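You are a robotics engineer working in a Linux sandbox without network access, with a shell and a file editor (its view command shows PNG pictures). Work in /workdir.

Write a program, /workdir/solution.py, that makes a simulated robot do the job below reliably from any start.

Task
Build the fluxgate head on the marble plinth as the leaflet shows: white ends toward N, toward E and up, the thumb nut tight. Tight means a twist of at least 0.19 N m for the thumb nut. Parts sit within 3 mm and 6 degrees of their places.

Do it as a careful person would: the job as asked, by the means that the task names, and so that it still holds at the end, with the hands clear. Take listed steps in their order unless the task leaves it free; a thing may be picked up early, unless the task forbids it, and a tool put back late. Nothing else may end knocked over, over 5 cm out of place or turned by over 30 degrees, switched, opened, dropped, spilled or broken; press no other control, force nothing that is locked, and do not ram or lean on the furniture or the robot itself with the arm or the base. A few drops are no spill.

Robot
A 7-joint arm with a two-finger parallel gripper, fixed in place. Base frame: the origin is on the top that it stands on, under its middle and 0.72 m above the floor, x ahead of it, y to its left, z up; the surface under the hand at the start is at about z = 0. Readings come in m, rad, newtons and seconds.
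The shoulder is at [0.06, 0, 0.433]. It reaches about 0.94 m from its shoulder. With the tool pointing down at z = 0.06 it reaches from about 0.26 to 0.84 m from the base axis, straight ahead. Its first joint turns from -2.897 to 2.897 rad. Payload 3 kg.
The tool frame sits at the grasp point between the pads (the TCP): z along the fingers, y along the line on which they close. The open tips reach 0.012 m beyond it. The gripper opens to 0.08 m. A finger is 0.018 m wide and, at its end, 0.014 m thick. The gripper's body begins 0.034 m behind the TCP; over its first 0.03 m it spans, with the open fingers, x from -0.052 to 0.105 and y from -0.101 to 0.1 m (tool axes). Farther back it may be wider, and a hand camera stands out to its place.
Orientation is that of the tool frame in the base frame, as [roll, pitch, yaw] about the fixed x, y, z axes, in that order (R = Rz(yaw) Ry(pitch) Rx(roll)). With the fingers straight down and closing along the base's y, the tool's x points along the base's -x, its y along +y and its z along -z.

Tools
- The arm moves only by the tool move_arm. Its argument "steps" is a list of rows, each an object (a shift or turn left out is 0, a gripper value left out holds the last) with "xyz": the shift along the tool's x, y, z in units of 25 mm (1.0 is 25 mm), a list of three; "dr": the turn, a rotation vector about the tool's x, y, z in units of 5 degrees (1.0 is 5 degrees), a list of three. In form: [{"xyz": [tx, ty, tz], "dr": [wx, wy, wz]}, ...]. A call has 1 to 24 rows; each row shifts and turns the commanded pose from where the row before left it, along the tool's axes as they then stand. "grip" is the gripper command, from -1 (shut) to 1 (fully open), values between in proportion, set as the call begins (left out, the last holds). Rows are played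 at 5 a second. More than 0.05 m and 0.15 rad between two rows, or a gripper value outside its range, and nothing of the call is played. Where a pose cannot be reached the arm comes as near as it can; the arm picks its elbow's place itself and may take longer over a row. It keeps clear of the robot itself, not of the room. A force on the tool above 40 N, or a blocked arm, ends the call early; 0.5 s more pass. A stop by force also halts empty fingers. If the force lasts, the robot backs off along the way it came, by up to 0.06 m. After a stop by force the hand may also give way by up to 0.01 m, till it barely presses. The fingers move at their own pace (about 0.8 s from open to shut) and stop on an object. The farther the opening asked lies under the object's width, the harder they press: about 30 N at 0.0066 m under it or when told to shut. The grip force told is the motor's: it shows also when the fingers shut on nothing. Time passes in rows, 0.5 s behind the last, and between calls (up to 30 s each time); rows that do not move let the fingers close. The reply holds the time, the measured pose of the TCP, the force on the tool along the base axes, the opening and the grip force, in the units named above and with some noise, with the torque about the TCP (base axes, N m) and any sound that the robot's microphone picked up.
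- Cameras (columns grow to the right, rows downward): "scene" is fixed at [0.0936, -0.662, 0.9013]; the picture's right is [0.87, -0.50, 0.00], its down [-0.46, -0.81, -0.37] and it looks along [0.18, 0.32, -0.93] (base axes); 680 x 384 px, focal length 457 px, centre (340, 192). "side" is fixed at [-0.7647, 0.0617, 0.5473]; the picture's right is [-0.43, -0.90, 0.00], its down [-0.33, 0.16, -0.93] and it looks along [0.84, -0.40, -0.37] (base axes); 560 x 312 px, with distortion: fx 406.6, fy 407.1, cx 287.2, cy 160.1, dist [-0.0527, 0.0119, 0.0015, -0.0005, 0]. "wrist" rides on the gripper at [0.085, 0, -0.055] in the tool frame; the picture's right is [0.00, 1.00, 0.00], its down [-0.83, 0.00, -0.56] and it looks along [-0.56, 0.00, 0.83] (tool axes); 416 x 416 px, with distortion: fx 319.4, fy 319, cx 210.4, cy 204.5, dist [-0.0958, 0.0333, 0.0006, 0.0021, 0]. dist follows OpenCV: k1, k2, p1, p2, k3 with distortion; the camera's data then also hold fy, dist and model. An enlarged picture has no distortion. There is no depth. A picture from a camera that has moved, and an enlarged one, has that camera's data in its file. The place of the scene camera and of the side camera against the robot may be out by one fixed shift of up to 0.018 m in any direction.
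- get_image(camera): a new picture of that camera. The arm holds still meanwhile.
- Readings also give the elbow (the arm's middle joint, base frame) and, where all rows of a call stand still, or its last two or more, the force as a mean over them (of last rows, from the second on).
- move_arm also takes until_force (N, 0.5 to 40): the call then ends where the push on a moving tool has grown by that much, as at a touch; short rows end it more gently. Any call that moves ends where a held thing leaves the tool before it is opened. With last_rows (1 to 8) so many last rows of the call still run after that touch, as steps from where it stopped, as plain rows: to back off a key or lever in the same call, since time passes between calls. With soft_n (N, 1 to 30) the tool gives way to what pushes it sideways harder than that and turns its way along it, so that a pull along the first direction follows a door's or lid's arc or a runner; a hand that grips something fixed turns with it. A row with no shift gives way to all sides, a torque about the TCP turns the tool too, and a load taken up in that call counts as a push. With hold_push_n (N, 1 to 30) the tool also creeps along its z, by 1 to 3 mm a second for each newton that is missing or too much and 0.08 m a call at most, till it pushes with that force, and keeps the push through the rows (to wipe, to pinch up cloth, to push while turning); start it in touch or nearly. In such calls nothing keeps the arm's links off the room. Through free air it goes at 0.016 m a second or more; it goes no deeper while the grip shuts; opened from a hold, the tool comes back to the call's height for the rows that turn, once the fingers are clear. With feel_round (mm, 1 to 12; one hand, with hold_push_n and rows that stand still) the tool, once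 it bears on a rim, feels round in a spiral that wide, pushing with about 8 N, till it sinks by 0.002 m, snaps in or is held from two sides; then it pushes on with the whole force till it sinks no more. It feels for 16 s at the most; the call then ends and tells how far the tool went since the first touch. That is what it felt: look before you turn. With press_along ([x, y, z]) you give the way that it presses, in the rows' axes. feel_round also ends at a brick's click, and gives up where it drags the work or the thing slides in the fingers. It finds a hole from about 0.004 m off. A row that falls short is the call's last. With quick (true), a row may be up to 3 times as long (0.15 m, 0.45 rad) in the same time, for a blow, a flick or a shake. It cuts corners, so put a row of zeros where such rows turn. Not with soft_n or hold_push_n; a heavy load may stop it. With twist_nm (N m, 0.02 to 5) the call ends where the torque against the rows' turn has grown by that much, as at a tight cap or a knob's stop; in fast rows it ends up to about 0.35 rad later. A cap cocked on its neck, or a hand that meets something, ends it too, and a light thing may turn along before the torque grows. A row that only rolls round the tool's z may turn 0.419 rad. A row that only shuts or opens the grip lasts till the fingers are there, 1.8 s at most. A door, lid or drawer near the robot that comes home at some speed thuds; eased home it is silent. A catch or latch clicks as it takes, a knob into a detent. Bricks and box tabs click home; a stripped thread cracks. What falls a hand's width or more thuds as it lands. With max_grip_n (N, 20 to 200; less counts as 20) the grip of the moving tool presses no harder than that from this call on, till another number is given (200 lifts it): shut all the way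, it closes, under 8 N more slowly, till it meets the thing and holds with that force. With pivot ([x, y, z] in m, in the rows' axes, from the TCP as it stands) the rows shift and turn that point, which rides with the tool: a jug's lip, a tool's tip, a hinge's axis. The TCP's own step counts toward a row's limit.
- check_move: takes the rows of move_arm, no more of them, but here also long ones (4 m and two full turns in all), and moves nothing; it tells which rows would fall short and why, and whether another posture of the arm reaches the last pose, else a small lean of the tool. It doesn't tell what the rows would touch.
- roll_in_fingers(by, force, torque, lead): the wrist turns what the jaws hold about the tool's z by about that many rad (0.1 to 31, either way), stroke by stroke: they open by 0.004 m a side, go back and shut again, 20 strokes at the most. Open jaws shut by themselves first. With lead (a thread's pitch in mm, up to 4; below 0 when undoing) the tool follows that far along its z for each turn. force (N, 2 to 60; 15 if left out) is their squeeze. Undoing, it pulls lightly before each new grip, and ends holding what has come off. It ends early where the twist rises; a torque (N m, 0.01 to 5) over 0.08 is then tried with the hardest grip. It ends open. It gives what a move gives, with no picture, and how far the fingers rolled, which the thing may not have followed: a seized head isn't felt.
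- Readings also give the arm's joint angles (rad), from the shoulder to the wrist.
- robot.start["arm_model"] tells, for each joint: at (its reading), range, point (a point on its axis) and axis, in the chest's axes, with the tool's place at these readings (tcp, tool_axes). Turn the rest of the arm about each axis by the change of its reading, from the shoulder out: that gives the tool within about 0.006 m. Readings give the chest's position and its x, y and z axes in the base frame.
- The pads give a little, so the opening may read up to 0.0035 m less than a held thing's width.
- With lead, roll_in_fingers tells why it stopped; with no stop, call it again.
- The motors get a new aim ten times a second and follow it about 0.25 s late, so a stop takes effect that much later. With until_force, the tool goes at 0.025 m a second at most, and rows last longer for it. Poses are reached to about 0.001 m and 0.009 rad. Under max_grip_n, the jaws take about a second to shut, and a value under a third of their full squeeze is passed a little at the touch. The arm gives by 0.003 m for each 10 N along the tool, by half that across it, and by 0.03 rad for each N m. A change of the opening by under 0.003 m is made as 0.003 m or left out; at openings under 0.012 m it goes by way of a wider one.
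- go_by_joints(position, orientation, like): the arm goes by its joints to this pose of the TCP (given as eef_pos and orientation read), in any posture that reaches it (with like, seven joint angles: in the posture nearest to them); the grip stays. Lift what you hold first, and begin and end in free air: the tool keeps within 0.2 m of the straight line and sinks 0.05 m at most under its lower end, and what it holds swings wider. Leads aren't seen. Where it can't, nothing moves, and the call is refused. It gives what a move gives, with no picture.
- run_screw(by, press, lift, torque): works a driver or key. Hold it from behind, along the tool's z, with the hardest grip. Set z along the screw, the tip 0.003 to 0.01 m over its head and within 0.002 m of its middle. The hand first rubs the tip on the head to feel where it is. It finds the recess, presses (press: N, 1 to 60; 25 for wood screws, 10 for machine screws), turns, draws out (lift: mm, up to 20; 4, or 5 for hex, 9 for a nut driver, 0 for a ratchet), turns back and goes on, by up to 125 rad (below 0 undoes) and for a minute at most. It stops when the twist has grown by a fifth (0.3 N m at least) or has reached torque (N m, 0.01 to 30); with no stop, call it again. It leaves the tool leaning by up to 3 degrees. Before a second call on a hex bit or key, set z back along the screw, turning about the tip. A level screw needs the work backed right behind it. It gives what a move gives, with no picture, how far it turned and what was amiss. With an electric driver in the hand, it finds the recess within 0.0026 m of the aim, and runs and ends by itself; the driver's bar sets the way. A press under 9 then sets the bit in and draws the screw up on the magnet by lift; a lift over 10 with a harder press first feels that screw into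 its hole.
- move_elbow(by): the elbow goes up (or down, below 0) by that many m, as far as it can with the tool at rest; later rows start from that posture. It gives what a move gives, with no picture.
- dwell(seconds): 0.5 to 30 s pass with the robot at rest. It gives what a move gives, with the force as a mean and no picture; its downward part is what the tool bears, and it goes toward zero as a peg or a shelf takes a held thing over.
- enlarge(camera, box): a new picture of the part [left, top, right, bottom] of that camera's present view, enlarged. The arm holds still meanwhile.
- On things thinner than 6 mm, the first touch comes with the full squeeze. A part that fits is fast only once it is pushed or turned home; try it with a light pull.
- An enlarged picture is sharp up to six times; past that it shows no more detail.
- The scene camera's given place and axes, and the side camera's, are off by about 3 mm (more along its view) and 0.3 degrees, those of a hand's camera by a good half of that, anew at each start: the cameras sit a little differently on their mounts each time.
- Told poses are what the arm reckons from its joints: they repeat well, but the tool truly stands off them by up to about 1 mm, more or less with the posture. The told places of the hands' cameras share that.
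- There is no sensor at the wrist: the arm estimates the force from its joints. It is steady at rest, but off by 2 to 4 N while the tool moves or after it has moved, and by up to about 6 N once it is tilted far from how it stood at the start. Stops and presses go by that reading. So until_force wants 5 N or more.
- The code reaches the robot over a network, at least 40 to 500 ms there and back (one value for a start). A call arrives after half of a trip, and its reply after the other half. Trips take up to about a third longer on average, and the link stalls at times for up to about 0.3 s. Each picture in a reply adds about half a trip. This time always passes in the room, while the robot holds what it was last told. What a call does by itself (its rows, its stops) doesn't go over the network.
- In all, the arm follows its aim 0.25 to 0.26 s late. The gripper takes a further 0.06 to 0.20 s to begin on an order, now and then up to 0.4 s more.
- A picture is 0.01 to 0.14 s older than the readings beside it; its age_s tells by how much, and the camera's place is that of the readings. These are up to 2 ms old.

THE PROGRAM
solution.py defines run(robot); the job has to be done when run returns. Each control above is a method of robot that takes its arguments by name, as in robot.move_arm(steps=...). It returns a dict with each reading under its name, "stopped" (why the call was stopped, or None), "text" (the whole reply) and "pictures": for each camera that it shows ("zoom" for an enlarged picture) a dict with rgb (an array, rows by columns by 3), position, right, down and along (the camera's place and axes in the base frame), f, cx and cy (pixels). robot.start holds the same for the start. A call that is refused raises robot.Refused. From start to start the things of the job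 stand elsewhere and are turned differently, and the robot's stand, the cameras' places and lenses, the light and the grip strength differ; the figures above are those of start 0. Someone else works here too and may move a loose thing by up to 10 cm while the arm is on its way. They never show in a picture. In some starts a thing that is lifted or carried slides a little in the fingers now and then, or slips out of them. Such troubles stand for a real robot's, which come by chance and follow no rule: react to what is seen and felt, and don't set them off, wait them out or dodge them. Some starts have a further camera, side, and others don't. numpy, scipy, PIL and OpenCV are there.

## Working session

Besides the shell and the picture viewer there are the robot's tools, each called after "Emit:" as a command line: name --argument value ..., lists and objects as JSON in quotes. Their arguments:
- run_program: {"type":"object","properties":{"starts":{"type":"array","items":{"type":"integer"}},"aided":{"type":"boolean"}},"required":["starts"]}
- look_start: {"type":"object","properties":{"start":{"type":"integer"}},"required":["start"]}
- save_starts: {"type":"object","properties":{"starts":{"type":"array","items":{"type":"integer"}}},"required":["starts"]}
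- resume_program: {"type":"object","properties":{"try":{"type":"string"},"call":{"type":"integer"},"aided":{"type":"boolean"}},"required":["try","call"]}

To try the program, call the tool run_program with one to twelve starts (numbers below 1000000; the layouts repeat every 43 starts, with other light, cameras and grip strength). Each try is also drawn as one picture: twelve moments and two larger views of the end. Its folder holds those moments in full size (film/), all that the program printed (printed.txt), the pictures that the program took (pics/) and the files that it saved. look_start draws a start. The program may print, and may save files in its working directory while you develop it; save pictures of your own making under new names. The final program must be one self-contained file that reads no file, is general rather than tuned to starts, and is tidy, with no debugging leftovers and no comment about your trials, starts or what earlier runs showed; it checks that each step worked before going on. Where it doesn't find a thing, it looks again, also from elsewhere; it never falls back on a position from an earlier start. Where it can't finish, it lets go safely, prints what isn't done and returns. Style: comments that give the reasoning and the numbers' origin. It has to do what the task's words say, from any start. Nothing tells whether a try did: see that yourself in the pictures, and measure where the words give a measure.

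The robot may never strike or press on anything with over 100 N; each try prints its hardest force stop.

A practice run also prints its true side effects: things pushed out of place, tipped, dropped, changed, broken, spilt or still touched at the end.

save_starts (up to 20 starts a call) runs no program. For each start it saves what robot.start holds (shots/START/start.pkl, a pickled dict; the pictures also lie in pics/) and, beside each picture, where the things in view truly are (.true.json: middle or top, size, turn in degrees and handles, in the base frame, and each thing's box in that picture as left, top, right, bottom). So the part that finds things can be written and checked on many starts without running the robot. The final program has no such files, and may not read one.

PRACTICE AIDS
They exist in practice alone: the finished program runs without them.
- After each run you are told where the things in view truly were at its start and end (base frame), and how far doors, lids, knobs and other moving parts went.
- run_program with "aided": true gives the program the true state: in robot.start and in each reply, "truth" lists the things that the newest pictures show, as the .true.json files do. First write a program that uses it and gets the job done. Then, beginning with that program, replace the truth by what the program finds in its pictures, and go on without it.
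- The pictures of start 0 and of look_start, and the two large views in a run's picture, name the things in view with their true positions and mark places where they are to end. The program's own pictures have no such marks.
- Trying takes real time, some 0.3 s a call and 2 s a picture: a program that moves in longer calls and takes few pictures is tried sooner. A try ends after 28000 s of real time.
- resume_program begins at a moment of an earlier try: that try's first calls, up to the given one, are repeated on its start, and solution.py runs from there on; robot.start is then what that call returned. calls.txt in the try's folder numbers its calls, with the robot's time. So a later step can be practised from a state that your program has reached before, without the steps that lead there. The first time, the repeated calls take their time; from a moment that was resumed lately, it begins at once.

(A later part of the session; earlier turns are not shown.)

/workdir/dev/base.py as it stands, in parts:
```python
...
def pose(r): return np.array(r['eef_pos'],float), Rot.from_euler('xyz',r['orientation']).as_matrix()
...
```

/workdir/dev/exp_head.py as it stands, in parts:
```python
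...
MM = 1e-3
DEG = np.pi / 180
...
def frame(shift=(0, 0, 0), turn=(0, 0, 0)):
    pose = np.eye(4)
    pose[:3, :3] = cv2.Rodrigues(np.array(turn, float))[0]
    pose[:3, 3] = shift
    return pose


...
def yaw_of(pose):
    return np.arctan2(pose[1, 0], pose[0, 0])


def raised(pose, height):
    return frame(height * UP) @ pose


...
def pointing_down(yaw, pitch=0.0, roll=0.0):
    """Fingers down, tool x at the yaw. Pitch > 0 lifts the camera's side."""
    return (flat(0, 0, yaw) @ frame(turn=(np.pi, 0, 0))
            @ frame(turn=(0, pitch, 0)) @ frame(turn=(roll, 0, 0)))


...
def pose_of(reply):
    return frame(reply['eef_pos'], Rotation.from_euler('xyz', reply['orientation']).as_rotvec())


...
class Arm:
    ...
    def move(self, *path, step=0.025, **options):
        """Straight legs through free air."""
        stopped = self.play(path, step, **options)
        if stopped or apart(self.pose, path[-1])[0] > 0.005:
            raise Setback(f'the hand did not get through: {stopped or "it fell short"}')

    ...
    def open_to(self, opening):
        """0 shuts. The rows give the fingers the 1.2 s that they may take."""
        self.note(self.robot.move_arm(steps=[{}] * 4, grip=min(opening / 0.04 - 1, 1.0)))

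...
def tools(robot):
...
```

```bash
cd /workdir && cat src/e_job.py; cat dev/hooks.py; cat dev/exp_head.py
```

```text
# ---------------------------------------------------------------- the job

# How each part may lie: the shape that tells it, that shape's pose over the table, the part's pose on it.
SAME = np.eye(4)
ON_SIDE = frame(turn=(0, np.pi / 2, 0))
LIES = {'red sensor': [(PARTS['red sensor'], frame(0.008 * UP), SAME)],
        'green sensor': [(PARTS['green sensor'], frame(0.008 * UP), SAME)],
        'blue sensor': [(BLOCK, SAME, frame(0.005 * UP)), (PARTS['blue sensor'], raised(ON_SIDE, 0.008), SAME)],
        'clamp strap': [(PARTS['clamp strap'], frame(0.014 * UP), SAME), (PARTS['clamp strap'], SAME, SAME)],
        'thumb nut': [(PARTS['thumb nut'], SAME, SAME)]}

IN_HAND = (3 * MM, 0.4 * MM, 2 * MM, 0.015, 0.06, 0.015)    # the pads leave a part free only along their faces
LOOSE = (3 * MM,) * 3 + (0.06,) * 3
CLEAR = 0.6         # this share of an outline in place is a sighting; a true one has 0.8 and more
TWIST = 0.28        # N m: half as much again as the task asks


class Eye:
    """The hand's camera."""

    def __init__(self, arm):
        self.arm = arm
        self.wide = View(arm.robot.start['pictures']['wrist'])
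        self.place = inv(arm.pose) @ self.wide.told
        self.mount = np.eye(4)

    def view(self, points=None, margin=0.01):
        """A picture without distortion: the whole view, or the part of it round some points."""
        size = self.wide.size
        low, side = np.zeros(2), size
        if points is not None:
            camera = self.arm.pose @ self.place
            pixels = self.wide.project(points, camera)
            pad = margin * self.wide.f / norm(points.mean(0) - camera[:3, 3])
            side = np.clip(np.ptp(pixels, axis=0).max() + 2 * pad, size / 5, size)
            low = np.clip((pixels.min(0) + pixels.max(0) - side) / 2, 0, size - side)
        reply = self.arm.robot.enlarge(camera='wrist', box=[int(n) for n in (*low, *(low + side))])
        return View(reply['pictures']['zoom'], self.mount, [(hand_shape(self.arm.opening), self.arm.pose)])

    def facing(self, point, distance, yaw, pitch=0.0):
        """The tool's pose that has a point in the middle of the picture."""
        tool = pointing_down(yaw, pitch)
        return frame(point - apply(tool @ self.place, distance * UP)) @ tool


class Job:
    def __init__(self, robot):
        self.robot = robot
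        self.arm = Arm(robot)
        self.eye = Eye(self.arm)
        self.places = {'table': SAME, 'stand': SAME}
        self.planner = Planner(self.arm, self.places)
        self.scene_mount = SAME
        self.load = None

    # ------------------------------------------------------------ getting about

    def travel(self, way, opening=None, name=None):
        """Takes the hand to the outer end of a way."""
        goal, opening = way[-1], opening or self.arm.opening
        if np.less(apart(self.arm.pose, goal), (0.03, 0.2)).all():
            return self.arm.move(goal)
        up, over, posture = self.planner.route(way, opening, name, self.load)
        if apart(self.arm.pose, up)[0] > 0.005:
            self.arm.move(up)
        if np.abs(over - posture).max() > 0.02:
            self.arm.swing(over)
        self.arm.swing(posture, goal)

    def park(self):
        """Out of the scene camera's way: wall and leaflet are to the left of the work, open floor to its right."""
        scene = View(self.robot.start['pictures']['scene'])
        work = (self.places['plinth'][:3, 3] if 'plinth' in self.places
                else scene.eye - scene.pose[:3, 2] * scene.eye[2] / scene.pose[2, 2])
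        bearing = max(self.arm.chain.bearing(work) - 70 * DEG, -150 * DEG)
        self.travel([flat(*self.arm.chain.shoulder[:2], bearing) @ frame((0.42, 0, 0.34)) @ pointing_down(np.pi)])

    def overviews(self):
        """Pictures of the whole work: the scene camera's, then the hand's from several sides."""
        self.park()
        yield View(self.robot.get_image(camera='scene')['pictures']['scene'], self.scene_mount)
        bearing = self.arm.chain.bearing(self.arm.pose[:3, 3]) + 70 * DEG
        for turn, radius in itertools.product((0, -30, 25), (0.4, 0.65, 0.25)):
            point = apply(flat(*self.arm.chain.shoulder[:2], bearing + turn * DEG), (radius, 0, 0))
            try:
                self.travel([self.planner.aloft(self.eye.facing(
                    point, 0.42, bearing + turn * DEG + (np.pi if radius > 0.3 else np.pi / 2), 15 * DEG))])
            except Setback:
                continue
            self.arm.rest()
            yield self.eye.view()

    # ------------------------------------------------------------ seeing

    def others(self, *but):
        """What may hide a thing or stand behind it."""
        things = self.planner.things('table', 'wall', *but)
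        if self.load and self.load.name not in but:
            things.append((PARTS[self.load.name], self.arm.pose @ self.load.held))
        return things

    def survey(self):
        """Finds the plinth and the leaflet, calibrates the hand's camera, and notes where the parts seem to be."""
        self.spot_plinth(View(self.robot.start['pictures']['scene']))
        for scene in self.overviews():
            if self.spot_plinth(scene) and self.spot_leaflet(scene):
                break
        else:
            raise Setback('the plinth and the leaflet were not both found')
        rough = self.places['plinth']
        views = self.calibrate()
        # The first picture's camera is off by as much as the plinth was in it.
        shift = frame((self.places['plinth'][:3, 3] - rough[:3, 3]) * (1, 1, 0))
        self.scene_mount = inv(scene.told) @ shift @ scene.pose
        scene.pose = shift @ scene.pose
        self.places['leaflet'] = self.places['wall'] = fit(
            [scene, *views], LEAFLET, shift @ self.places['leaflet'], self.others('leaflet'), reaches=(12, 8, 5))[0]
        for name in PARTS:
            found = self.candidates(name, scene, self.places['plinth'][:3, 3], 0.5)
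            if found and found[0][0] > 0.7:
                self.put(name, found[0][1])

    def spot_plinth(self, view):
        found = search(view, PLINTH, SAME, self.arm.chain.shoulder, 0.8, self.planner.things('table', 'wall', 'plinth'), 72)
        if found and found[0][0] > 0.55:
            self.places['plinth'] = fit([view], PLINTH, found[0][1], reaches=(6, 4, 3))[0]
        return 'plinth' in self.places

    def spot_leaflet(self, view):
        plinth = self.places['plinth'][:3, 3]
        for score, pose in search(view, LEAFLET, SAME, plinth, 0.55, [(STAND, SAME)], 120, 0.008):
            if score > 0.7 and apply(inv(pose), plinth)[1] < -0.15:          # it faces the plinth
                self.places['leaflet'] = self.places['wall'] = pose
                return True
        return False

    def calibrate(self):
        """The plinth seen from three sides gives both its place and the camera's true mount."""
        middle, views = apply(self.places['plinth'], 0.05 * UP), []
        for turns in ((180, 160, 200), (80, 100, 60, 120), (280, 260, 240)):
            for turn in turns:
                try:
                    self.travel([self.planner.aloft(self.eye.facing(
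                        middle, 0.23, self.arm.chain.bearing(middle) + turn * DEG), TRAVEL)])
                except Setback:
                    continue
                self.arm.rest()
                views.append(self.eye.view())
                if len(views) == 1:
                    self.sight_plinth(views)
                    middle = apply(self.places['plinth'], 0.05 * UP)
                break
        level = flat(*self.places['plinth'][:2, 3], yaw_of(self.places['plinth']))
        plinth, share, mount = fit(views, PLINTH, level, reaches=(5, 3, 2, 1.2, 0.8), mount=SAME)
        if share < CLEAR or len(views) < 2:
            raise Setback('the plinth could not be measured')
        self.places['plinth'], self.eye.mount = plinth, mount
        return views

    def sight_plinth(self, views):
        """Measures the plinth anew; what is already on it goes along."""
        old = flat(*self.places['plinth'][:2, 3], yaw_of(self.places['plinth']))
        others = self.others('plinth')
        pose, share, _ = fit(views, PLINTH, old, others)
        if share < CLEAR:
            for _, guess in search(views[0], PLINTH, SAME, old[:3, 3], 0.16, turns=90)[:1]:
                pose, share, _ = fit(views, PLINTH, guess, others, reaches=(6, 4, 2.5, 1.5, 0.8))
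        if share < CLEAR * 0.8:
            raise Setback('the plinth is not where it was')
        self.places['plinth'] = pose

    def put(self, name, pose):
        """Notes a part's place, and that of the holder it is on."""
        self.places[name] = pose
        if name == 'blue sensor' and pose[2, 2] > 0.9 and pose[2, 3] < 0.02:
            self.places['block'] = flat(*pose[:2, 3], 0)
        if name == 'clamp strap' and abs(pose[2, 3] - 0.014) < 0.003:
            self.places['rest'] = flat(*pose[:2, 3], yaw_of(pose)) @ frame((0.002, 0, 0))

    def candidates(self, name, view, around, reach):
        """(likeness, pose) of what may be the part in a picture, the likeliest first."""
        others = self.others(name, {'blue sensor': 'block', 'clamp strap': 'rest'}.get(name))
        found = []
        for rank, (shape, lie, offset) in enumerate(LIES[name]):
            turns = 1 if lie[2, 2] ** 2 > 0.9 and name in ROUND else 72
            found += [(score - 0.03 * rank, pose @ offset)
                      for score, pose in search(view, shape, lie, around, reach, others, turns)[:2]]
        return sorted(found, key=lambda candidate: -candidate[0])

    def sight(self, name):
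        """Measures a part that the hand is over. Tells whether it was there."""
        self.arm.rest()
        shape, old = PARTS[name], self.places[name]
        for reach in (0.025, 0.16):
            view = self.eye.view(apply(old, shape.corners) if reach < 0.1 else None, reach)
            best = CLEAR, None
            for _, guess in self.candidates(name, view, apply(old, shape.middle), reach + shape.radius / 2)[:3]:
                self.put(name, guess)
                pose, share, _ = fit([view], shape, guess, self.others(name))
                if share > best[0]:
                    best = share, pose
            if best[1] is not None:
                self.put(name, best[1])
                return True
        del self.places[name]
        return False

    def find(self, name):
        """Looks for a part all over, and goes over whatever may be it."""
        for view in self.overviews():
            for score, pose in self.candidates(name, view, self.places['plinth'][:3, 3], 0.55)[:2]:
                self.put(name, pose)
                grip = self.planner.choose(name)[0] if score > 0.6 else None
                if grip:
                    self.travel(self.planner.approach(grip.tool), grip.opening, name)
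                    if self.sight(name):
                        return
                self.places.pop(name, None)
        raise Setback(f'the {name} is nowhere to be seen')

    def sight_load(self, views):
        """Measures how the part sits in the fingers, where it may have slid or swung."""
        name, tool = self.load.name, self.arm.pose
        shape, pose = PARTS[name], tool @ self.load.held
        slides = np.array([tool @ frame((x * MM, 0, z * MM), (0, swing * DEG, 0)) @ self.load.held for x, z, swing in
                           itertools.product(range(-24, 25, 3), range(-6, 13, 3), range(-30, 31, 5))])
        guesses = pose, slides[likeness(views[0], shape, slides).argmax()]
        pose, share, _ = max((fit(views, shape, guess, self.others(name), IN_HAND, tool) for guess in guesses),
                             key=lambda result: result[1])
        if share < CLEAR * 0.8:
            raise Setback(f'the {name} is not seen in the fingers')
        self.load = self.load._replace(held=inv(tool) @ pose)

    def is_home(self, name):
        """Whether a part lies in its seat: within half of what the task allows."""
        self.arm.rest()
        seat = self.places['plinth'] @ SEATS[name]
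        views = [self.eye.view(), self.eye.view(apply(seat, PARTS[name].corners))]
        self.sight_plinth(views)
        seat = self.places['plinth'] @ SEATS[name]
        pose, share, _ = fit(views, PARTS[name], seat, self.others(name), LOOSE)
        self.places[name] = pose
        axis = 2 if name in ROUND else 0
        return (share > CLEAR and norm(apply(pose, PARTS[name].middle) - apply(seat, PARTS[name].middle)) < 2 * MM
                and angle(pose[:3, axis], seat[:3, axis]) < 4 * DEG)

    # ------------------------------------------------------------ handling

    def pick(self, name):
        """Takes a part. It is measured again just before the fingers go down, for it may have been moved."""
        barred, seen = [], False
        for _ in range(12):
            if name not in self.places:
                self.find(name)
            grip = self.planner.choose(name, barred)[0]
            if grip is None:
                raise Setback(f'the hand cannot get at the {name}')
            way = self.planner.approach(grip.tool)
            if not (seen and np.less(apart(self.arm.pose, way[2]), (0.03, 0.2)).all()):
                self.travel(way, grip.opening, name)
                seen = self.sight(name)
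            elif self.arm.can_follow(way[1], way[0], *self.planner.lift(grip.tool)[1:]):
                break
            else:
                barred.append(grip.tool)
        else:
            raise Setback(f'no grip on the {name} was found')
        self.arm.open_to(grip.opening)
        before = self.places[name]
        self.arm.move(way[1])
        if not self.sight(name) or apart(before, self.places[name])[0] > 4 * MM:
            self.arm.move(way[2])
            raise Setback(f'the {name} has moved')
        tool = frame((self.places[name][:3, 3] - before[:3, 3]) * (1, 1, 0)) @ grip.tool
        self.arm.line_up(backed(tool, POISE))
        self.arm.play([tool], 3 * MM, until_force=8.0)
        if apart(self.arm.pose, tool)[0] > 2.5 * MM:
            self.arm.move(*way[1:])
            raise Setback(f'the fingers met something on the way to the {name}')
        self.arm.open_to(0)
        if not -4.5 * MM < self.arm.opening - grip.width < 3 * MM:         # the pads give by up to 3.5 mm
            self.arm.open_to(grip.opening)
            self.arm.move(*way[1:])
            raise Setback(f'the fingers did not close on the {name}')
        self.load = Load(name, grip.width, grip.held)
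        del self.places[name]
        self.arm.move(*self.planner.lift(tool)[1:], step=0.012)
        self.arm.rest()
        self.sight_load([self.eye.view(apply(self.arm.pose @ grip.held, PARTS[name].corners), 0.02)])

    def release(self, way):
        name, width, held = self.load
        self.places[name] = self.arm.pose @ held
        self.arm.open_to(width + 0.005)
        self.load = None
        self.arm.move(*way[1:], step=0.012)
< truncated lines 299-636 >
...blue', label + (60, 60, 0)),
        ('grey', np.vstack([ring(5, 40, 4), box((-66, 66), (-66, -40), (40,)),
                            box((-66, -40), (40, 66), (40,))]))]
    return Shape(solids, marks=marks)


def make_bar(colour):
    """A red or green sensor. Origin in its middle, x toward the white end."""
    def tube(radius, start, end):
        return lathe((radius, start), (radius, end))[:, [2, 0, 1]]
    side = (-7.85, 7.85)
    return Shape([(box((34, 48), side, side), 'white'), (box((-48, -34), side, side), colour),
                  (tube(7.05, 7, 34), colour), (tube(7.05, -34, -7), colour),
                  (tube(6.9, -7, 7), 'copper')],
                 marks=[('warm', box((-3, 0, 3), (-2, 2), (0,))),
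                        (colour, box((14, 19, 24, 28), (-4, 0, 4), (0,))),
                        (colour, box((-14, -24, -34, -44), (-4, 0, 4), (0,))),
                        ('white', box((40, 44), (-3, 3), (2,))),
                        ('not ' + colour, box((-30, -15, 15, 30, 42), (-15, 15), (0,))),
                        ('not ' + colour, box((-58, 42), (-3, 3), (0,)))])


def make_rod():
    """The blue sensor. Origin in the middle of its foot, z toward the white end."""
    return Shape([(lathe((6.5, 0), (8, 1.5), (8, 19), (7.15, 19.8)), 'blue'),
                  (lathe((7.15, 19.8), (7.15, 34)), 'blue'), (lathe((6.95, 34), (6.95, 48)), 'copper'),
                  (lathe((7.15, 48), (7.15, 62)), 'blue'),
                  (lathe((8, 62), (8, 74.2), (6.2, 76)), 'white')],
                 marks=[('warm', np.vstack([ring(3, z, 4) for z in (39, 43)])),
                        ('blue', np.vstack([ring(4, z, 4) for z in (4, 12, 20, 28)])),
                        ('blue', np.vstack([ring(4, z, 4) for z in (53, 57)])),
                        ('white', np.vstack([ring(3, z, 4) for z in (68, 72)])),
                        ('not blue', box((0,), (0,), (-12, 70)))])


HOLE = 48.1     # the strap's holes from its middle: half the way from stud to socket


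def make_strap():
    """Origin on its underside between the holes, x toward the wide hole."""
    body = np.vstack([lathe((15, 0), (15, 9), x=HOLE), lathe((11, 0), (11, 9), x=-HOLE)])
    holes = [(lathe(*profile, x=x), 'black') for x, r in ((HOLE, 8.65), (-HOLE, 3.5))
             for profile in (((r + 1.1, 9.01), (r, 7.9)), ((r, 7.91), (r, 1.09)),
                             ((r, 1.1), (r + 1.1, -0.01)))]
    inside = np.array([(x, y * (9 + x / 24), 7) for x in range(-40, 40, 10) for y in (-1, 0, 1)])
    beside = [np.array([(x, y * (18.5 + x / 24), 7) for x in range(-50, 51, 20)]) for y in (-1, 1)]
    return Shape([(body, 'black')], holes,
                 marks=[('black', [(0, 0, 7)]), ('black', inside), ('black', ring(11.5, 7, 8, HOLE)),
                        ('black', ring(7, 7, 8, -HOLE)), ('not black', beside[0]), ('not black', beside[1]),
                        ('not black', box((-66,), (-5, 5), (7,))), ('not black', box((70,), (-5, 5), (7,)))])


def make_nut():
    """Origin on its axis at the collar's face."""
    return Shape([(lathe((12.9, 4), (12.9, 12.5), (12.4, 13)), 'brass'), (lathe((8, 0), (8, 4)), 'brass')],
                 [(lathe((3.05, -0.01), (3.05, 13.01)), 'dark')],
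                 marks=[('brass', [(7, 0, 10)]), ('brass', ring(8, 10, 12)), ('not warm', ring(20, 8, 12))])


PLINTH = make_plinth()
PARTS = {'red sensor': make_bar('red'), 'green sensor': make_bar('green'), 'blue sensor': make_rod(),
         'clamp strap': make_strap(), 'thumb nut': make_nut()}

# The blue sensor stands 5 mm over the table in a wooden block, the strap lies 14 mm up on a rest.
BLOCK = Shape([(lathe((22, 0), (22, 20)), 'wood')], [(lathe((9, 5), (9, 20.01)), 'dark')],
              marks=[('wood', [(16, 0, 18)]), ('wood', ring(17, 17, 12)), ('not warm', ring(31, 10, 12)),
                     ('white', ring(3, 77, 4))])
REST = Shape([(box((-38, 38), (-20, 20), (0, 4)), 'wood')]
             + [(box((x - 4.7, x + 4.7), (-19.5, 19.5), (4, 14)), 'wood') for x in (-30, 30)])


def make_leaflet():
    """An A3 board that leans back over its foot. Origin under its middle, y to its back."""
    def face(across, upward):
        return box(across, (0,), (0,) * len(upward)) + np.outer(
            np.tile(upward, len(across)), (0, 0.458, 0.889)) + (0, -96.5, 0)
    # Two rows of four pictures on pale paper; the last one is a dark square.
    marks = [('dim', face((147,), (62,))), ('dim', face((117, 177), (32, 62, 92))),
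             ('pale', face(np.arange(-180, 181, 60), (8, 138))), ('dim', face(np.arange(-180, 181, 60), (-15,))),
             ('pale', face((-202,), (30, 60, 90, 170))), ('pale', face((200,), (30, 60, 90, 170, 200)))]
    for upward in (66, 196):
        marks.append(('dim', face((-163, -143, -60, -40, 37, 57, 137, 157), (upward - 8, upward + 8))))
        marks.append(('pale', face((-103, -3, 98), (upward - 35, upward, upward + 25))))
    return Shape([(np.vstack([box((-210, 210), (-97, 97), (0,)), box((-210, 210), (38, 45), (265,))]), 'white')],
                 marks=marks)


LEAFLET = make_leaflet()
# The wall runs along the table's back, no nearer than the leaflet's foot.
WALL = Shape([(box((-1500, 1500), (115, 400), (0, 1500)), 'table')])
# The arm's plate, its foot and first link, and the post behind them.
STAND = Shape([(box((-190, 152), (-152, 152), (68, 102)), 'robot'), (lathe((115, 0), (115, 68)), 'robot'),
               (lathe((105, 102), (75, 240), x=50), 'robot'), (lathe((75, 240), (85, 450), x=60), 'robot'),
               (lathe((40, 102), (40, 1000), x=-160, y=110), 'robot')])
TABLE = Shape([(box((-2000, 2000), (-2000, 2000), (-300, 0)), 'table')])

# Where each part belongs, in the plinth's frame.
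SEATS = {'red sensor': flat(0, 0, 90 * DEG, 0.0522), 'green sensor': flat(0, 0, 0, 0.0692),
         'blue sensor': flat(0.034, 0.034, 0, 0.044), 'clamp strap': flat(0, 0, 45 * DEG, 0.0772),
         'thumb nut': flat(-0.034, -0.034, 0, 0.0862)}

# The hand in the tool frame: its underside, its body (thicker toward the middle), the
# flange and the handle over it, the box on its back, the camera and the camera's stalk.
HAND_BOXES = [((-20, 20), (-98, 98), (-44, -34)), ((-21, 21), (-102, 102), (-100, -44)),
              ((-26, 26), (-65, 65), (-100, -46)), ((-31, 31), (-30, 30), (-105, -50)),
              ((-42, 42), (-42, 42), (-160, -105)), ((-28, 28), (-92, 92), (-142, -100)),
              ((-52, -30), (-18, 18), (-80, -38)), ((76, 106), (-14, 14), (-82, -46)),
              ((30, 85), (-6, 6), (-105, -70))]
TIP = 0.012     # the fingertips beyond the TCP


def finger_boxes(opening):
    """Both fingers: the 18 x 14 mm end with the pad, and the cranked shank."""
    half = opening / 2 / MM
    return [((-x, x), (side * (half + inner), side * (half + outer)), zs) for side in (-1, 1)
            for x, inner, outer, zs in ((9, 0, 14, (-8, 12)), (10, 4, 20, (-20, -8)), (10.5, 6, 26, (-34, -20)))]


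def skin(boxes, step):
    """Points on the boxes' faces, at most a step (mm) apart."""
    points = []
    for spans in boxes:
        grid = box(*[np.linspace(a, b, int(np.ceil(abs(b - a) / step)) + 1) for a, b in spans])
        points.append(grid[np.isclose(grid[:, :, None], np.array(spans)).any((1, 2))])
    return np.vstack(points) * MM


HAND_SKIN = np.vstack([skin(HAND_BOXES[:1], 6), skin(HAND_BOXES[1:], 12)])


@lru_cache(maxsize=None)
def finger_skin(opening):
    return skin(finger_boxes(opening), 4)


def hand_shape(opening):
    """What of the hand its own camera sees, drawn 1 mm fuller to be sure of what it hides."""
    return Shape([(box(*[(min(span) - 1, max(span) + 1) for span in spans]), 'robot')
                  for spans in HAND_BOXES[:2] + finger_boxes(opening)])


# ---------------------------------------------------------------- the arm

def pose_of(reply):
    return frame(reply['eef_pos'], Rotation.from_euler('xyz', reply['orientation']).as_rotvec())


class Chain:
    """The arm's joints, as the robot's own model tells them."""

    def __init__(self, start):
        model = start['arm_model']
        chest = frame(start['chest position'])
        chest[:3, :3] = np.transpose(start['chest axes'])
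        self.at, self.limits = np.array(model['at']), np.array(model['range'])
        self.points = apply(chest, model['point'])
        self.axes = model['axis'] @ chest[:3, :3].T / norm(model['axis'], axis=1, keepdims=True)
        self.tool = pose_of(start)
        self.shoulder = self.points[0]

    def place(self, joints):
        """The tool's pose, and each joint's point and axis."""
        pose, points, axes = np.eye(4), [], []
        for point, axis, turn in zip(self.points, self.axes, joints - self.at):
            points.append(apply(pose, point))
            axes.append(pose[:3, :3] @ axis)
            about = frame(turn=axis * turn)
            about[:3, 3] = point - about[:3, :3] @ point
            pose = pose @ about
        return pose @ self.tool, np.array(points), np.array(axes)

    def bearing(self, point):
        return np.arctan2(*(point - self.shoulder)[1::-1])

    def guess(self, pose, swivel=0.0):
        """A posture to solve from, with the elbow straight up or swung aside."""
        bearing, middle = self.bearing(pose[:3, 3]), self.limits[6].mean()
        wrist = middle + (bearing - yaw_of(pose) - middle) % (2 * np.pi) - np.pi
        return np.array([bearing - 0.7 * swivel, 0.4, swivel, 2.0, 0, np.pi - 2.4, wrist])

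    def solve(self, pose, joints):
        """Joint angles for a pose near the given ones, the third joint kept; None if out of reach."""
        *across, along = apply(inv(pose), self.shoulder) + 0.21 * UP
        if np.hypot(norm(across) - 0.088, along) > 0.72:        # the wrist, from the shoulder
            return None
        joints, free = np.array(joints, float), [0, 1, 3, 4, 5, 6]
        for _ in range(25):
            tool, points, axes = self.place(joints)
            miss = np.r_[pose[:3, 3] - tool[:3, 3], 0.3 * turn_of(pose @ inv(tool))]    # 1 rad as 0.3 m
            if norm(miss) < 0.3 * MM:
                return joints if self.slack(joints) > 0.03 else None
            jacobian = np.c_[np.cross(axes, tool[:3, 3] - points), 0.3 * axes][free]
            step = np.linalg.solve(jacobian @ jacobian.T + 1e-5 * np.eye(6), jacobian @ miss)
            joints[free] += step / max(1, np.abs(step).max() / 0.4)
        return None

    def slack(self, joints):
        """How far (rad) the joints are from their limits, and the elbow from straight (0.47 rad)."""
        return min((joints - self.limits[:, 0]).min(), (self.limits[:, 1] - joints).min(), joints[3] - 0.55)

    def balls(self, joints):
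        """Balls that hold the upper arm, the forearm and the wrist."""
        tool, points, _ = self.place(joints)
        spine = np.array([*points[[1, 2, 3, 4]], apply(tool, (0, 0, -0.22)), apply(tool, (0, 0, -0.13))])
        radii = np.array([0.08, 0.08, 0.1, 0.1, 0.055, 0.05])
        return (np.linspace(spine[:-1], spine[1:], 6).reshape(-1, 3), np.linspace(radii[:-1], radii[1:], 6).ravel())


class Arm:
    """Moves the tool to poses, and keeps the newest readings."""

    def __init__(self, robot):
        self.robot = robot
        self.chain = Chain(robot.start)
        self.note(robot.start)

    def note(self, reply):
        self.reply, self.pose = reply, pose_of(reply)
        self.joints, self.opening = np.array(reply['joint angles']), reply['grip_width']
        return reply['stopped']

    def rows(self, path, step):
        poses = [self.pose] + stations([self.pose, *path], step)
        changes = [inv(a) @ b for a, b in zip(poses, poses[1:])]
        return [{'xyz': (c[:3, 3] / 0.025).tolist(), 'dr': (turn_of(c) / (5 * DEG)).tolist()} for c in changes]

    def can_follow(self, *path):
        return not self.robot.check_move(steps=self.rows(path, 0.03)[:24]).get('would fall short')

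    def play(self, path, step, **options):
        """Gives the reason if the move was stopped."""
        rows = self.rows(path, step)
        for first in range(0, len(rows), 24):
            if self.note(self.robot.move_arm(steps=rows[first:first + 24], **options)):
                break
        return self.reply['stopped']

    def move(self, *path, step=0.025, **options):
        """Straight legs through free air."""
        stopped = self.play(path, step, **options)
        if stopped or apart(self.pose, path[-1])[0] > 0.005:
            raise Setback(f'the hand did not get through: {stopped or "it fell short"}')

    def line_up(self, pose):
        """Friction leaves the tool up to 1 mm off; the readings are steadier, so correct by them."""
        for _ in range(3):
            self.move(pose)
            if np.less(apart(self.pose, pose), (0.35 * MM, 0.3 * DEG)).all():
                break

    def feel(self, pose, force=7.0):
        """Toward a pose until something resists. A stop comes 0.25 s late: at 7 mm/s that adds some 5 N."""
        return self.play([pose], 1.4 * MM, until_force=force)

    def swing(self, joints, pose=None):
        """By the joints, in legs short enough for the robot to take the way that was checked."""
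        legs = np.linspace(self.joints, joints, int(np.abs(joints - self.joints)[:6].max()) + 2)[1:]
        for leg in legs:
            end = pose if pose is not None and np.allclose(leg, joints) else self.chain.place(leg)[0]
            try:
                stopped = self.note(self.robot.go_by_joints(
                    position=end[:3, 3].tolist(), like=leg.tolist(),
                    orientation=Rotation.from_matrix(end[:3, :3]).as_euler('xyz').tolist()))
            except self.robot.Refused as refusal:
                stopped = refusal
            if stopped:
                raise Setback(f'the arm did not get there: {stopped}')

    def open_to(self, opening):
        """0 shuts. The rows give the fingers the 1.2 s that they may take."""
        self.note(self.robot.move_arm(steps=[{}] * 4, grip=min(opening / 0.04 - 1, 1.0)))

    def rest(self):
        self.note(self.robot.dwell(seconds=0.5))

class A(Arm):
    def __init__(s,robot): s.robot=robot; s.note(robot.start)
SKIP=('t','eef_pos','orientation','contact_force','ft_torque','grip_width','finger_force','joint angles','stopped','text','pictures','elbow','chest position','chest axes','truth','arm_model',"joints allow a turn about the tool's z of")
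def tools(robot):
    arm=A(robot)
    def show(tag,r=None):
        if r is not None: arm.note(r)
        r=arm.reply
        print(tag,r['t'],(np.array(r['eef_pos'])*1e3).round(1),'F',r['contact_force'],'Tz',r['ft_torque'][2],'w',r['grip_width'],r['finger_force'],'q7',r['joint angles'][6],(r['stopped'] or '')[:90],{k:v for k,v in r.items() if k not in SKIP and not k.startswith('stopped')} or '')
    def tr():
        r=robot.get_image(camera='wrist')
        print('   ',[(t['centre'],t['yaw'],t['tilt']) for t in r.get('truth',[]) if 'nut' in t['name']])
    return arm,show,tr
```

```bash
cd /workdir && sed -n 290,360p src/e_job.py; cat dev/hooks.py; ls; ls runs 2>/dev/null | head -30
```

```text
        self.arm.rest()
        self.sight_load([self.eye.view(apply(self.arm.pose @ grip.held, PARTS[name].corners), 0.02)])

    def release(self, way):
        name, width, held = self.load
        self.places[name] = self.arm.pose @ held
        self.arm.open_to(width + 0.005)
        self.load = None
        self.arm.move(*way[1:], step=0.012)

    def set_aside(self):
        """Lays the load on the table, to take it again in a better grip."""
        tool, name = self.planner.layby(self.load), self.load.name
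        way = self.planner.entrance(tool, name)
        self.travel(way, self.load.width, name)
        self.arm.move(raised(tool, 0.008))
        self.arm.feel(raised(tool, -0.003), 6.0)
        self.release(way)

    def aim(self, spot):
        """Measures the load and the plinth in the same pictures. Gives the tool's pose that has the load at the spot."""
        self.arm.rest()
        corners = PARTS[self.load.name].corners
        views = [self.eye.view(), self.eye.view(np.vstack([apply(self.arm.pose @ self.load.held, corners),
                                                           apply(self.places['plinth'] @ spot, corners)]))]
        self.sight_load(views)
        self.sight_plinth(views)
        return self.places['plinth'] @ spot @ inv(self.load.held)

    def seat(self, tool):
        """Brings the load from its berth's outer end into its seat, and lets go."""
        name = self.load.name
        spot = inv(self.places['plinth']) @ tool @ self.load.held
        self.travel(self.planner.entrance(tool, name), self.load.width, name)
        tool = self.aim(spot)
        self.arm.move(raised(tool, ENTRY[name] + 0.01), raised(tool, ENTRY[name]))
        for _ in range(3):
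            tool = self.aim(spot)
            self.arm.line_up(raised(tool, ENTRY[name]))
            if self.screw(tool) if name == 'thumb nut' else self.lower(tool):
                return self.release(self.planner.entrance(tool, name))
            self.arm.move(raised(tool, ENTRY[name]), step=0.005)
        raise Setback(f'the {name} does not go in')

    def lower(self, tool):
        self.arm.feel(raised(tool, -0.004))
        return self.arm.pose[2, 3] - tool[2, 3] < 2 * MM

    def screw(self, tool):
        raise NotImplementedError

    def install(self, name):
        for _ in range(4):
            self.pick(name)
            berths = self.planner.seatings(self.load)
            if berths:
                self.seat(berths[0][1])
                if not self.is_home(name):
                    raise Setback(f'the {name} is not in its seat')
                return
            self.set_aside()


def run(robot):
    job = Job(robot)
    job.survey()
    for name in PARTS:
        job.install(name)


# ================================================================ development hooks
import pickle as _pickle, time as _time, traceback as _tb
from PIL import Image as _Image
_n = [0]; _T0 = _time.time(); _fits = []; _job = [None]
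_names = {id(v): k for k, v in SHAPES.items()}
def _p(T): return f'{(T[:3,3]*1e3).round(1).tolist()} yaw {yaw_of(T)/DEG:.1f} tilt {np.degrees(np.arccos(min(1,abs(T[2,2])))):.1f}'
_View_init = View.__init__
def _vi(self, picture, *a, **k):
    _View_init(self, picture, *a, **k); self.picture = picture
View.__init__ = _vi
_fit = fit
def fit(views, shape, pose, others=(), *a, **k):
    r = _fit(views, shape, pose, others, *a, **k); _n[0] += 1
    nm = _names.get(id(shape))
    print(f'   fit#{_n[0]} {nm} share {r[1]:.2f} {_p(r[0])} d {((r[0]-pose)[:3,3]*1e3).round(1).tolist()}'
          + (f' mount {(r[2][:3,3]*1e3).round(2)} {(turn_of(r[2])/DEG).round(2)}' if r[2] is not None else ''))
    _fits.append(dict(n=_n[0], views=[(v.picture, v.pose, [(h[1], _job[0].arm.opening) for h in v.hand]) for v in views], name=nm, pose=pose,
                      others=[(_names.get(id(s)), p) for s, p in others], a=a, k=k, result=r))
    return r
def _trace(cls, name, show=lambda s, a, r: ''):
    f = getattr(cls, name)
    def g(self, *a, **k):
        try: r = f(self, *a, **k)
        except Setback as e:
            if not getattr(e, 'told', 0): print(f'!! {name}: {e}'); e.told = 1
            raise
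        print(f'{name} {show(self, a, r)}'); return r
    setattr(cls, name, g)
_st = lambda s: f"t={s.reply['t']} {_p(s.pose)} F={s.reply['contact_force']} w={s.opening} {s.reply['stopped'] or ''}"
_trace(Arm, 'play', lambda s, a, r: f"err {((s.pose-a[0][-1])[:3,3]*1e3).round(1).tolist()} " + _st(s) + (' SOUND ' + str(s.reply.get('sound')) if s.reply.get('sound') else ''))
_trace(Arm, 'swing', lambda s, a, r: f"dq {np.abs(s.joints-a[0]).max():.2f} q {s.joints.round(1).tolist()} " + _st(s))
_trace(Arm, 'open_to', lambda s, a, r: f"{a[0]:.3f} f={s.reply['finger_force']} " + _st(s))
_trace(Arm, 'can_follow', lambda s, a, r: str(r))
_trace(Planner, 'choose', lambda s, a, r: a[0] + (f' cost {r[0].cost:.1f} direct {r[1]} {_p(r[0].tool)} x {inv(r[0].held)[0,3]*1e3:.0f} o {r[0].opening}' if r[0] else ' NONE'))
_trace(Job, 'sight_load', lambda s, a, r: f"held {(s.load.held[:3,3]*1e3).round(2).tolist()} x {s.load.held[:3,0].round(3).tolist()} z {s.load.held[:3,2].round(3).tolist()}")
_trace(Job, 'candidates', lambda s, a, r: a[0] + ' ' + ' '.join(f'{c[0]:.2f}@{(c[1][:3,3]*1e3).round().astype(int).tolist()}' for c in r[:3]))
for _m in ('survey', 'is_home', 'pick', 'seat', 'set_aside', 'find', 'install'):
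    _trace(Job, _m, lambda s, a, r: f"=== {a[0] if a and isinstance(a[0], str) else ''} {r if r is not None else ''} real {_time.time()-_T0:.0f}s")
_Job_init = Job.__init__
def _ji(self, robot): _Job_init(self, robot); _job[0] = self
Job.__init__ = _ji
_run = run
def run(robot):
    try: _run(robot)
    except Exception: print(_tb.format_exc())
    finally: _pickle.dump(_fits, open('fits.pkl', 'wb'))
build.sh
dev
pics
runs
sheet.py
shots
solution.py
src
start0
001_start0
003_start0
004_start4
005_start4
006_start4
007_start4
008_start9
009_start6
010_start6
011_start6
012_start6
```

```bash
cd /workdir && tail -n 45 solution.py; cat runs/012_start6/printed.txt | tail -n 50 | cut -c1-220
```

```text
        for leg in legs:
            end = pose if pose is not None and np.allclose(leg, joints) else self.chain.place(leg)[0]
            try:
                stopped = self.note(self.robot.go_by_joints(
                    position=end[:3, 3].tolist(), like=leg.tolist(),
                    orientation=Rotation.from_matrix(end[:3, :3]).as_euler('xyz').tolist()))
            except self.robot.Refused as refusal:
                stopped = refusal
            if stopped:
                raise Setback(f'the arm did not get there: {stopped}')

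    def open_to(self, opening):
        """0 shuts. The rows give the fingers the 1.2 s that they may take."""
        self.note(self.robot.move_arm(steps=[{}] * 4, grip=min(opening / 0.04 - 1, 1.0)))

    def rest(self):
        self.note(self.robot.dwell(seconds=0.5))

class A(Arm):
    def __init__(s,robot): s.robot=robot; s.note(robot.start)
SKIP=('t','eef_pos','orientation','contact_force','ft_torque','grip_width','finger_force','joint angles','stopped','text','pictures','elbow','chest position','chest axes','truth','arm_model',"joints allow a turn about the tool's z of")
def tools(robot):
    arm=A(robot)
    def show(tag,r=None):
        if r is not None: arm.note(r)
        r=arm.reply
        print(tag,r['t'],(np.array(r['eef_pos'])*1e3).round(1),'F',r['contact_force'],'Tz',r['ft_torque'][2],'w',r['grip_width'],r['finger_force'],'q7',r['joint angles'][6],(r['stopped'] or '')[:90],{k:v for k,v in r.items() if k not in SKIP and not k.startswith('stopped')} or '')
    def tr():
        r=robot.get_image(camera='wrist')
        print('   ',[(t['centre'],t['yaw'],t['tilt']) for t in r.get('truth',[]) if 'nut' in t['name']])
    return arm,show,tr
def run(robot):
    arm,show,tr=tools(robot)
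    T=frame((.4341,-.0786,.1178))@pointing_down(149.6*DEG)
    for dx,dy in ((-2.5,0),(2.5,0),(0,2.5),(0,-2.5),(-1.2,0),(1.2,0),(0,1.2),(0,-1.2),(0,0)):
        P=frame((dx*MM,dy*MM,0))@T
        arm.move(raised(P,.006)); arm.move(P)
        arm.feel(raised(P,-.012),6); show(f'touch {dx} {dy}')
        if (dx,dy)!=(0,0): arm.move(raised(arm.pose,.008))
    tr()
    show('push',robot.move_arm(steps=[{}]*5,hold_push_n=5)); tr()
    for k in range(3):
        show('turn',robot.move_arm(steps=[{'dr':[0,0,2]}]*4,hold_push_n=5))
    tr()
    show('pull',robot.move_arm(steps=[{'xyz':[0,0,-.04]}]*5,until_force=5)); tr()
touch -2.5 0 236.9 [432.  -78.6 112.8] F [0.7, 0.2, 0.3] Tz 0.13 w 0.0247 32.9 q7 0.3 stopped in row 6: the force on the tool changed by as much as was asked; the commanded pos 
touch 2.5 0 241.0 [437.  -78.4 112.6] F [1.2, -0.5, -0.7] Tz 0.22 w 0.0247 33.2 q7 0.3 stopped in row 6: the force on the tool changed by as much as was asked; the commanded pos 
touch 0 2.5 245.3 [433.9 -76.2 112.7] F [0.8, -1.9, 0.0] Tz 0.08 w 0.0247 32.9 q7 0.312 stopped in row 7: the force on the tool changed by as much as was asked; the commanded pos 
touch 0 -2.5 249.4 [434.9 -81.1 112.3] F [1.0, -1.1, 0.7] Tz 0.1 w 0.0247 32.7 q7 0.29 stopped in row 6: the force on the tool changed by as much as was asked; the commanded pos 
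touch -1.2 0 254.1 [433.6 -78.7 108.9] F [0.9, -1.0, 0.7] Tz 0.14 w 0.0247 33.1 q7 0.297 stopped in row 9: the force on the tool changed by as much as was asked; the commanded pos 
touch 1.2 0 258.3 [435.  -78.7 111.8] F [1.0, -0.6, -0.1] Tz 0.13 w 0.0247 33.6 q7 0.3 stopped in row 7: the force on the tool changed by as much as was asked; the commanded pos 
touch 0 1.2 262.7 [434.6 -78.5 111.5] F [1.0, -1.7, -2.1] Tz 0.08 w 0.0247 32.9 q7 0.297 stopped in row 7: the force on the tool changed by as much as was asked; the commanded pos 
touch 0 -1.2 267.9 [434.  -79.3 105.4] F [-0.7, 0.8, 1.0] Tz 0.16 w 0.0247 33.1 q7 0.281 stopped in row 9: the force on the tool changed by as much as was asked; the commanded pos 
touch 0 0 272.0 [434.2 -77.8 112.3] F [2.0, -0.6, -1.1] Tz 0.09 w 0.0247 33.0 q7 0.284 stopped in row 6: the force on the tool changed by as much as was asked; the commanded pos 
    [([0.434, -0.078, 0.106], -48.0, 0)]
push 273.7 [434.3 -78.  112.3] F [0.3, -0.7, 4.5] Tz 0.09 w 0.0247 33.5 q7 0.286  {'mean force': [0.35, -0.55, 4.59]}
    [([0.435, -0.078, 0.106], -48.0, 0)]
turn 275.2 [435.  -79.2 112.4] F [0.4, -1.6, 5.7] Tz 0.09 w 0.0247 32.6 q7 0.757  
turn 276.7 [434.2 -79.7 112.3] F [1.2, -2.8, 6.2] Tz 0.04 w 0.0247 32.7 q7 1.239  
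turn 278.3 [433.6 -78.5 109.6] F [-1.3, -1.2, 1.7] Tz 0.27 w 0.0247 32.5 q7 1.785  
    [([0.433, -0.078, 0.103], -168.0, 0)]
pull 280.0 [434.6 -78.1 114.4] F [1.2, -0.5, -0.6] Tz 0.05 w 0.0247 33.1 q7 1.784  
    [([0.435, -0.078, 0.108], -168.0, 0)]
```

```bash
cd /workdir && cp dev/exp_head.py solution.py && cat >> solution.py <<'EOF'

def run(robot):
    arm,show,tr=tools(robot)
    T=frame((.4341,-.0786,.1178))@pointing_down(149.6*DEG)
    for dx,dy in ((-1.5,0),(1.5,0.5),(0,1.5),(0,-2)):
        P=frame((dx*MM,dy*MM,0))@T
        arm.move(raised(P,.006)); arm.move(raised(P,-.002))
        r=robot.move_arm(steps=[{}]*5,hold_push_n=8,feel_round=3); show(f'feel {dx} {dy}',r); print(r['text'][:400].replace('\n',' | ') if dx==-1.5 else (r['stopped'] or '')[90:])
        tr()
        if dy!=-2: arm.move(raised(arm.pose,.1178-arm.pose[2,3]),step=.003)
    for k in range(4):
        show('turn',robot.move_arm(steps=[{'dr':[0,0,1.7]}]*4,hold_push_n=5))
    tr()
    show('pull',robot.move_arm(steps=[{'xyz':[0,0,-.03]}]*5,until_force=5)); tr()
EOF
```

```text
(no output)
```

Emit:
resume_program --try "010_start6" --call 189 --aided true

```text
start 6: the program ran to its end; ended at 271 s after 26 calls; force stops 0; side effects: fg nut is still touched; picture: runs/013_start6/film.png
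truly, at the start (base frame, m): marble plinth middle [0.467, -0.044, 0.05], turned 1.0 degrees; fluxgate sensor middle [0.33, -0.184, 0.008], turned 151.0 degrees; fluxgate sensor middle [0.275, -0.03, 0.008], turned 43.0 degrees; fluxgate sensor middle [0.603, 0.097, 0.043], turned 7.0 degrees; clamp strap middle [0.659, -0.16, 0.019], turned 67.0 degrees; thumb nut middle [0.586, 0.029, 0.007], turned -36.0 degrees; leaflet middle [0.485, 0.246, 0.133], turned -1.0 degrees; sensor block middle [0.603, 0.097, 0.01], turned 7.0 degrees
truly, at the end (base frame, m): marble plinth middle [0.466, -0.044, 0.05], turned 0.0 degrees; fluxgate sensor middle [0.466, -0.043, 0.052], turned 90.0 degrees; fluxgate sensor middle [0.466, -0.044, 0.069], turned 1.0 degrees; fluxgate sensor middle [0.5, -0.01, 0.082], turned 6.0 degrees; clamp strap middle [0.468, -0.042, 0.082], turned 46.0 degrees; thumb nut middle [0.432, -0.078, 0.098], turned 178.0 degrees; strap rest middle [0.658, -0.162, 0.007], turned 67.0 degrees; sensor block middle [0.603, 0.097, 0.01], turned 7.0 degrees; leaflet middle [0.485, 0.246, 0.133], turned -1.0 degrees
feel -1.5 0 240.6 [433.2 -78.4 106.1] F [0.7, -1.1, 1.4] Tz 0.16 w 0.0247 33.3 q7 0.302 stopped in row 5: it sank and bears again, or is held from two sides; the commanded pose i {'mean force': [0.06, 0.52, 6.82], 'the tool went since the first touch': [0.0, 0.0, 0.0]}
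t: 240.6 | eef_pos: [0.4332, -0.0784, 0.1061] | orientation: [3.141, 0.0, 2.607] | contact_force: [0.7, -1.1, 1.4] | mean force: [0.06, 0.52, 6.82] | ft_torque: [0.08, 0.0, 0.16] | grip_width: 0.0247 | finger_force: 33.3 | joint angles: [-0.195, 0.391, -0.003, 2.714, 0.035, 0.037, 0.302] | elbow: [0.2531, -0.038, 0.6939] | joints allow a turn about the tool's z of: [2.618, -4.887] | the tool went since the first touch:
    [([0.434, -0.079, 0.099], -48.0, 0)]
feel 1.5 0.5 248.0 [432.5 -78.4 106. ] F [2.2, -2.1, 0.0] Tz 0.19 w 0.0247 33.2 q7 0.3 stopped in row 5: it sank and bears again, or is held from two sides; the commanded pose i {'mean force': [0.85, -2.44, 5.66], 'the tool went since the first touch': [-0.0024, -0.0006, -0.007]}
s now the measured one
    [([0.434, -0.079, 0.099], -48.0, 0)]
feel 0 1.5 255.7 [432.  -77.9 105.9] F [1.9, -2.0, 0.9] Tz 0.12 w 0.0247 32.4 q7 0.298 stopped in row 5: it sank and bears again, or is held from two sides; the commanded pose i {'mean force': [0.48, -1.59, 5.19], 'the tool went since the first touch': [-0.0017, -0.001, -0.0071]}
s now the measured one
    [([0.433, -0.078, 0.099], -47.0, 0)]
feel 0 -2 263.8 [431.4 -77.5 105.8] F [2.4, 0.3, -0.1] Tz 0.15 w 0.0243 33.5 q7 0.29 stopped in row 5: it sank and bears again, or is held from two sides; the commanded pose i {'mean force': [0.59, -0.51, 5.8], 'the tool went since the first touch': [-0.002, 0.0024, -0.007]}
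s now the measured one
    [([0.432, -0.078, 0.099], -47.0, 0)]
turn 265.3 [431.9 -77.  105.7] F [3.3, 2.0, 2.5] Tz 0.17 w 0.0243 33.0 q7 0.677  
turn 266.7 [432.5 -76.9 105.7] F [2.7, 1.6, 3.5] Tz 0.07 w 0.0243 33.0 q7 1.079  
turn 268.0 [433.3 -77.1 105.5] F [6.8, 2.8, 2.9] Tz 0.17 w 0.0243 32.8 q7 1.506  
turn 269.4 [433.6 -77.8 105.6] F [7.0, -0.7, 4.5] Tz 0.08 w 0.0243 32.9 q7 1.965  
    [([0.432, -0.078, 0.098], 178.0, 0)]
pull 270.6 [433.6 -77.7 105.6] F [4.4, -2.1, -1.6] Tz 0.11 w 0.0243 33.0 q7 1.967 stopped in row 2: the force on the tool changed by as much as was asked; the commanded pos 
    [([0.432, -0.078, 0.098], 178.0, 0)]
```

```bash
cd /workdir && tail -n 8 runs/013_start6/calls.txt | cut -c1-160; cp dev/exp_head.py solution.py && cat >> solution.py <<'EOF'

def run(robot):
    arm,show,tr=tools(robot)
    for k in range(8):
        r=robot.roll_in_fingers(by=6.3,force=15,lead=1,torque=0.28); show('roll',r); print('   ',(r['stopped'] or '')[90:], r['text'].split('\n')[0][:200] if k==0 else ''); tr()
        if r['stopped']: break
    print(r['text'])
EOF
```

```text
208 263.9 s get_image
209 265.3 s move_arm
210 266.7 s move_arm
211 268.0 s move_arm
212 269.4 s move_arm
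213 269.5 s get_image
214 270.6 s move_arm
215 270.6 s get_image
```

Emit:
resume_program --try "013_start6" --call 215 --aided true

```text
start 6: the program ran to its end; ended at 459 s after 12 calls; force stops 0; side effects: none; picture: runs/014_start6/film.png
truly, at the start (base frame, m): marble plinth middle [0.467, -0.044, 0.05], turned 1.0 degrees; fluxgate sensor middle [0.33, -0.184, 0.008], turned 151.0 degrees; fluxgate sensor middle [0.275, -0.03, 0.008], turned 43.0 degrees; fluxgate sensor middle [0.603, 0.097, 0.043], turned 7.0 degrees; clamp strap middle [0.659, -0.16, 0.019], turned 67.0 degrees; thumb nut middle [0.586, 0.029, 0.007], turned -36.0 degrees; leaflet middle [0.485, 0.246, 0.133], turned -1.0 degrees; sensor block middle [0.603, 0.097, 0.01], turned 7.0 degrees
truly, at the end (base frame, m): marble plinth middle [0.466, -0.044, 0.05], turned 0.0 degrees; fluxgate sensor middle [0.466, -0.043, 0.052], turned 90.0 degrees; fluxgate sensor middle [0.466, -0.044, 0.069], turned 1.0 degrees; fluxgate sensor middle [0.5, -0.01, 0.082], turned 6.0 degrees; clamp strap middle [0.468, -0.042, 0.082], turned 46.0 degrees; thumb nut middle [0.432, -0.078, 0.093], turned -59.0 degrees; strap rest middle [0.658, -0.162, 0.007], turned 67.0 degrees; sensor block middle [0.603, 0.097, 0.01], turned 7.0 degrees; leaflet middle [0.485, 0.246, 0.133], turned -1.0 degrees
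roll 307.4 [433.  -77.8 105.2] F [0.8, -0.3, -0.9] Tz 0.11 w 0.0388 0.0 q7 -0.318  {'mean force': [0.85, -0.43, -0.75], 'fingers rolled': 6.301, 'strokes': 4}
     t: 307.4
    [([0.432, -0.078, 0.097], 176.0, 0)]
roll 336.5 [432.1 -78.  104.3] F [1.6, -1.6, -0.8] Tz 0.13 w 0.0388 0.0 q7 -0.349  {'mean force': [1.51, -1.43, -0.67], 'fingers rolled': 6.301, 'strokes': 4}
     
    [([0.432, -0.078, 0.096], 176.0, 0)]
roll 365.7 [431.8 -78.1 103.2] F [1.4, -0.2, -0.1] Tz 0.11 w 0.0388 0.0 q7 -0.344  {'mean force': [1.35, -0.27, -0.3], 'fingers rolled': 6.301, 'strokes': 4}
     
    [([0.432, -0.078, 0.095], 175.0, 0)]
roll 394.1 [432.2 -77.9 102.3] F [2.2, -1.0, 0.6] Tz 0.08 w 0.0388 0.0 q7 -0.346  {'mean force': [2.06, -1.18, 0.43], 'fingers rolled': 6.301, 'strokes': 4}
     
    [([0.432, -0.078, 0.094], 174.0, 0)]
roll 423.1 [431.5 -77.8 101. ] F [1.3, -1.2, -1.5] Tz 0.13 w 0.0388 0.1 q7 -0.316  {'mean force': [1.02, -1.29, -1.32], 'fingers rolled': 6.301, 'strokes': 4}
     
    [([0.432, -0.078, 0.093], 173.0, 0)]
roll 459.1 [431.9 -77.8 100.6] F [2.6, -1.4, 0.8] Tz 0.09 w 0.0388 0.1 q7 -0.33 the twist at the wrist rose to the torque asked for {'mean force': [2.53, -1.43, 0.81], 'fingers rolled': 3.927, 'strokes': 5}
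     
    [([0.432, -0.078, 0.093], -59.0, 0)]
t: 459.1
eef_pos: [0.4319, -0.0778, 0.1006]
orientation: [-3.121, -0.007, -2.972]
contact_force: [2.6, -1.4, 0.8]
mean force: [2.53, -1.43, 0.81]
ft_torque: [0.08, 0.28, 0.09]
grip_width: 0.0388
finger_force: 0.1
joint angles: [-0.148, 0.412, -0.052, 2.71, -0.037, 0.019, -0.33]
elbow: [0.2591, -0.0339, 0.6901]
chest position: [0.0001, 0.0, 0.433]
chest axes: [[1.0, 0.0, 0.0], [0.0, 1.0, 0.0], [0.0, 0.0, 1.0]]
fingers rolled: 3.927
strokes: 5
stopped: the twist at the wrist rose to the torque asked for
```

```bash
cd /workdir && tail -n 2 runs/014_start6/calls.txt | cut -c1-160; cp dev/exp_head.py solution.py && cat >> solution.py <<'EOF'

def run(robot):
    arm,show,tr=tools(robot)
    def tr():
        r=robot.get_image(camera='wrist')
        print('   ',[(t['name'][:6],t['centre'],t['yaw']) for t in r.get('truth',[]) if 'nut' in t['name'] or 'plinth' in t['name']], 'tool yaw', round(yaw_of(pose_of(r))/DEG,2))
    tr()
    arm.open_to(0); show('shut'); tr()
    for k in range(8):
        show('turn',robot.move_arm(steps=[{'dr':[0,0,.15]},{},{},{}])); tr()
    arm.open_to(0.039); show('open'); tr()
    for tq in (0.28,0.4,0.6,1.0):
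        r=robot.roll_in_fingers(by=1.5,force=15,lead=1,torque=tq); show(f'roll {tq}',r); tr()
EOF
```

```text
226 459.1 s roll_in_fingers
227 459.1 s get_image
```

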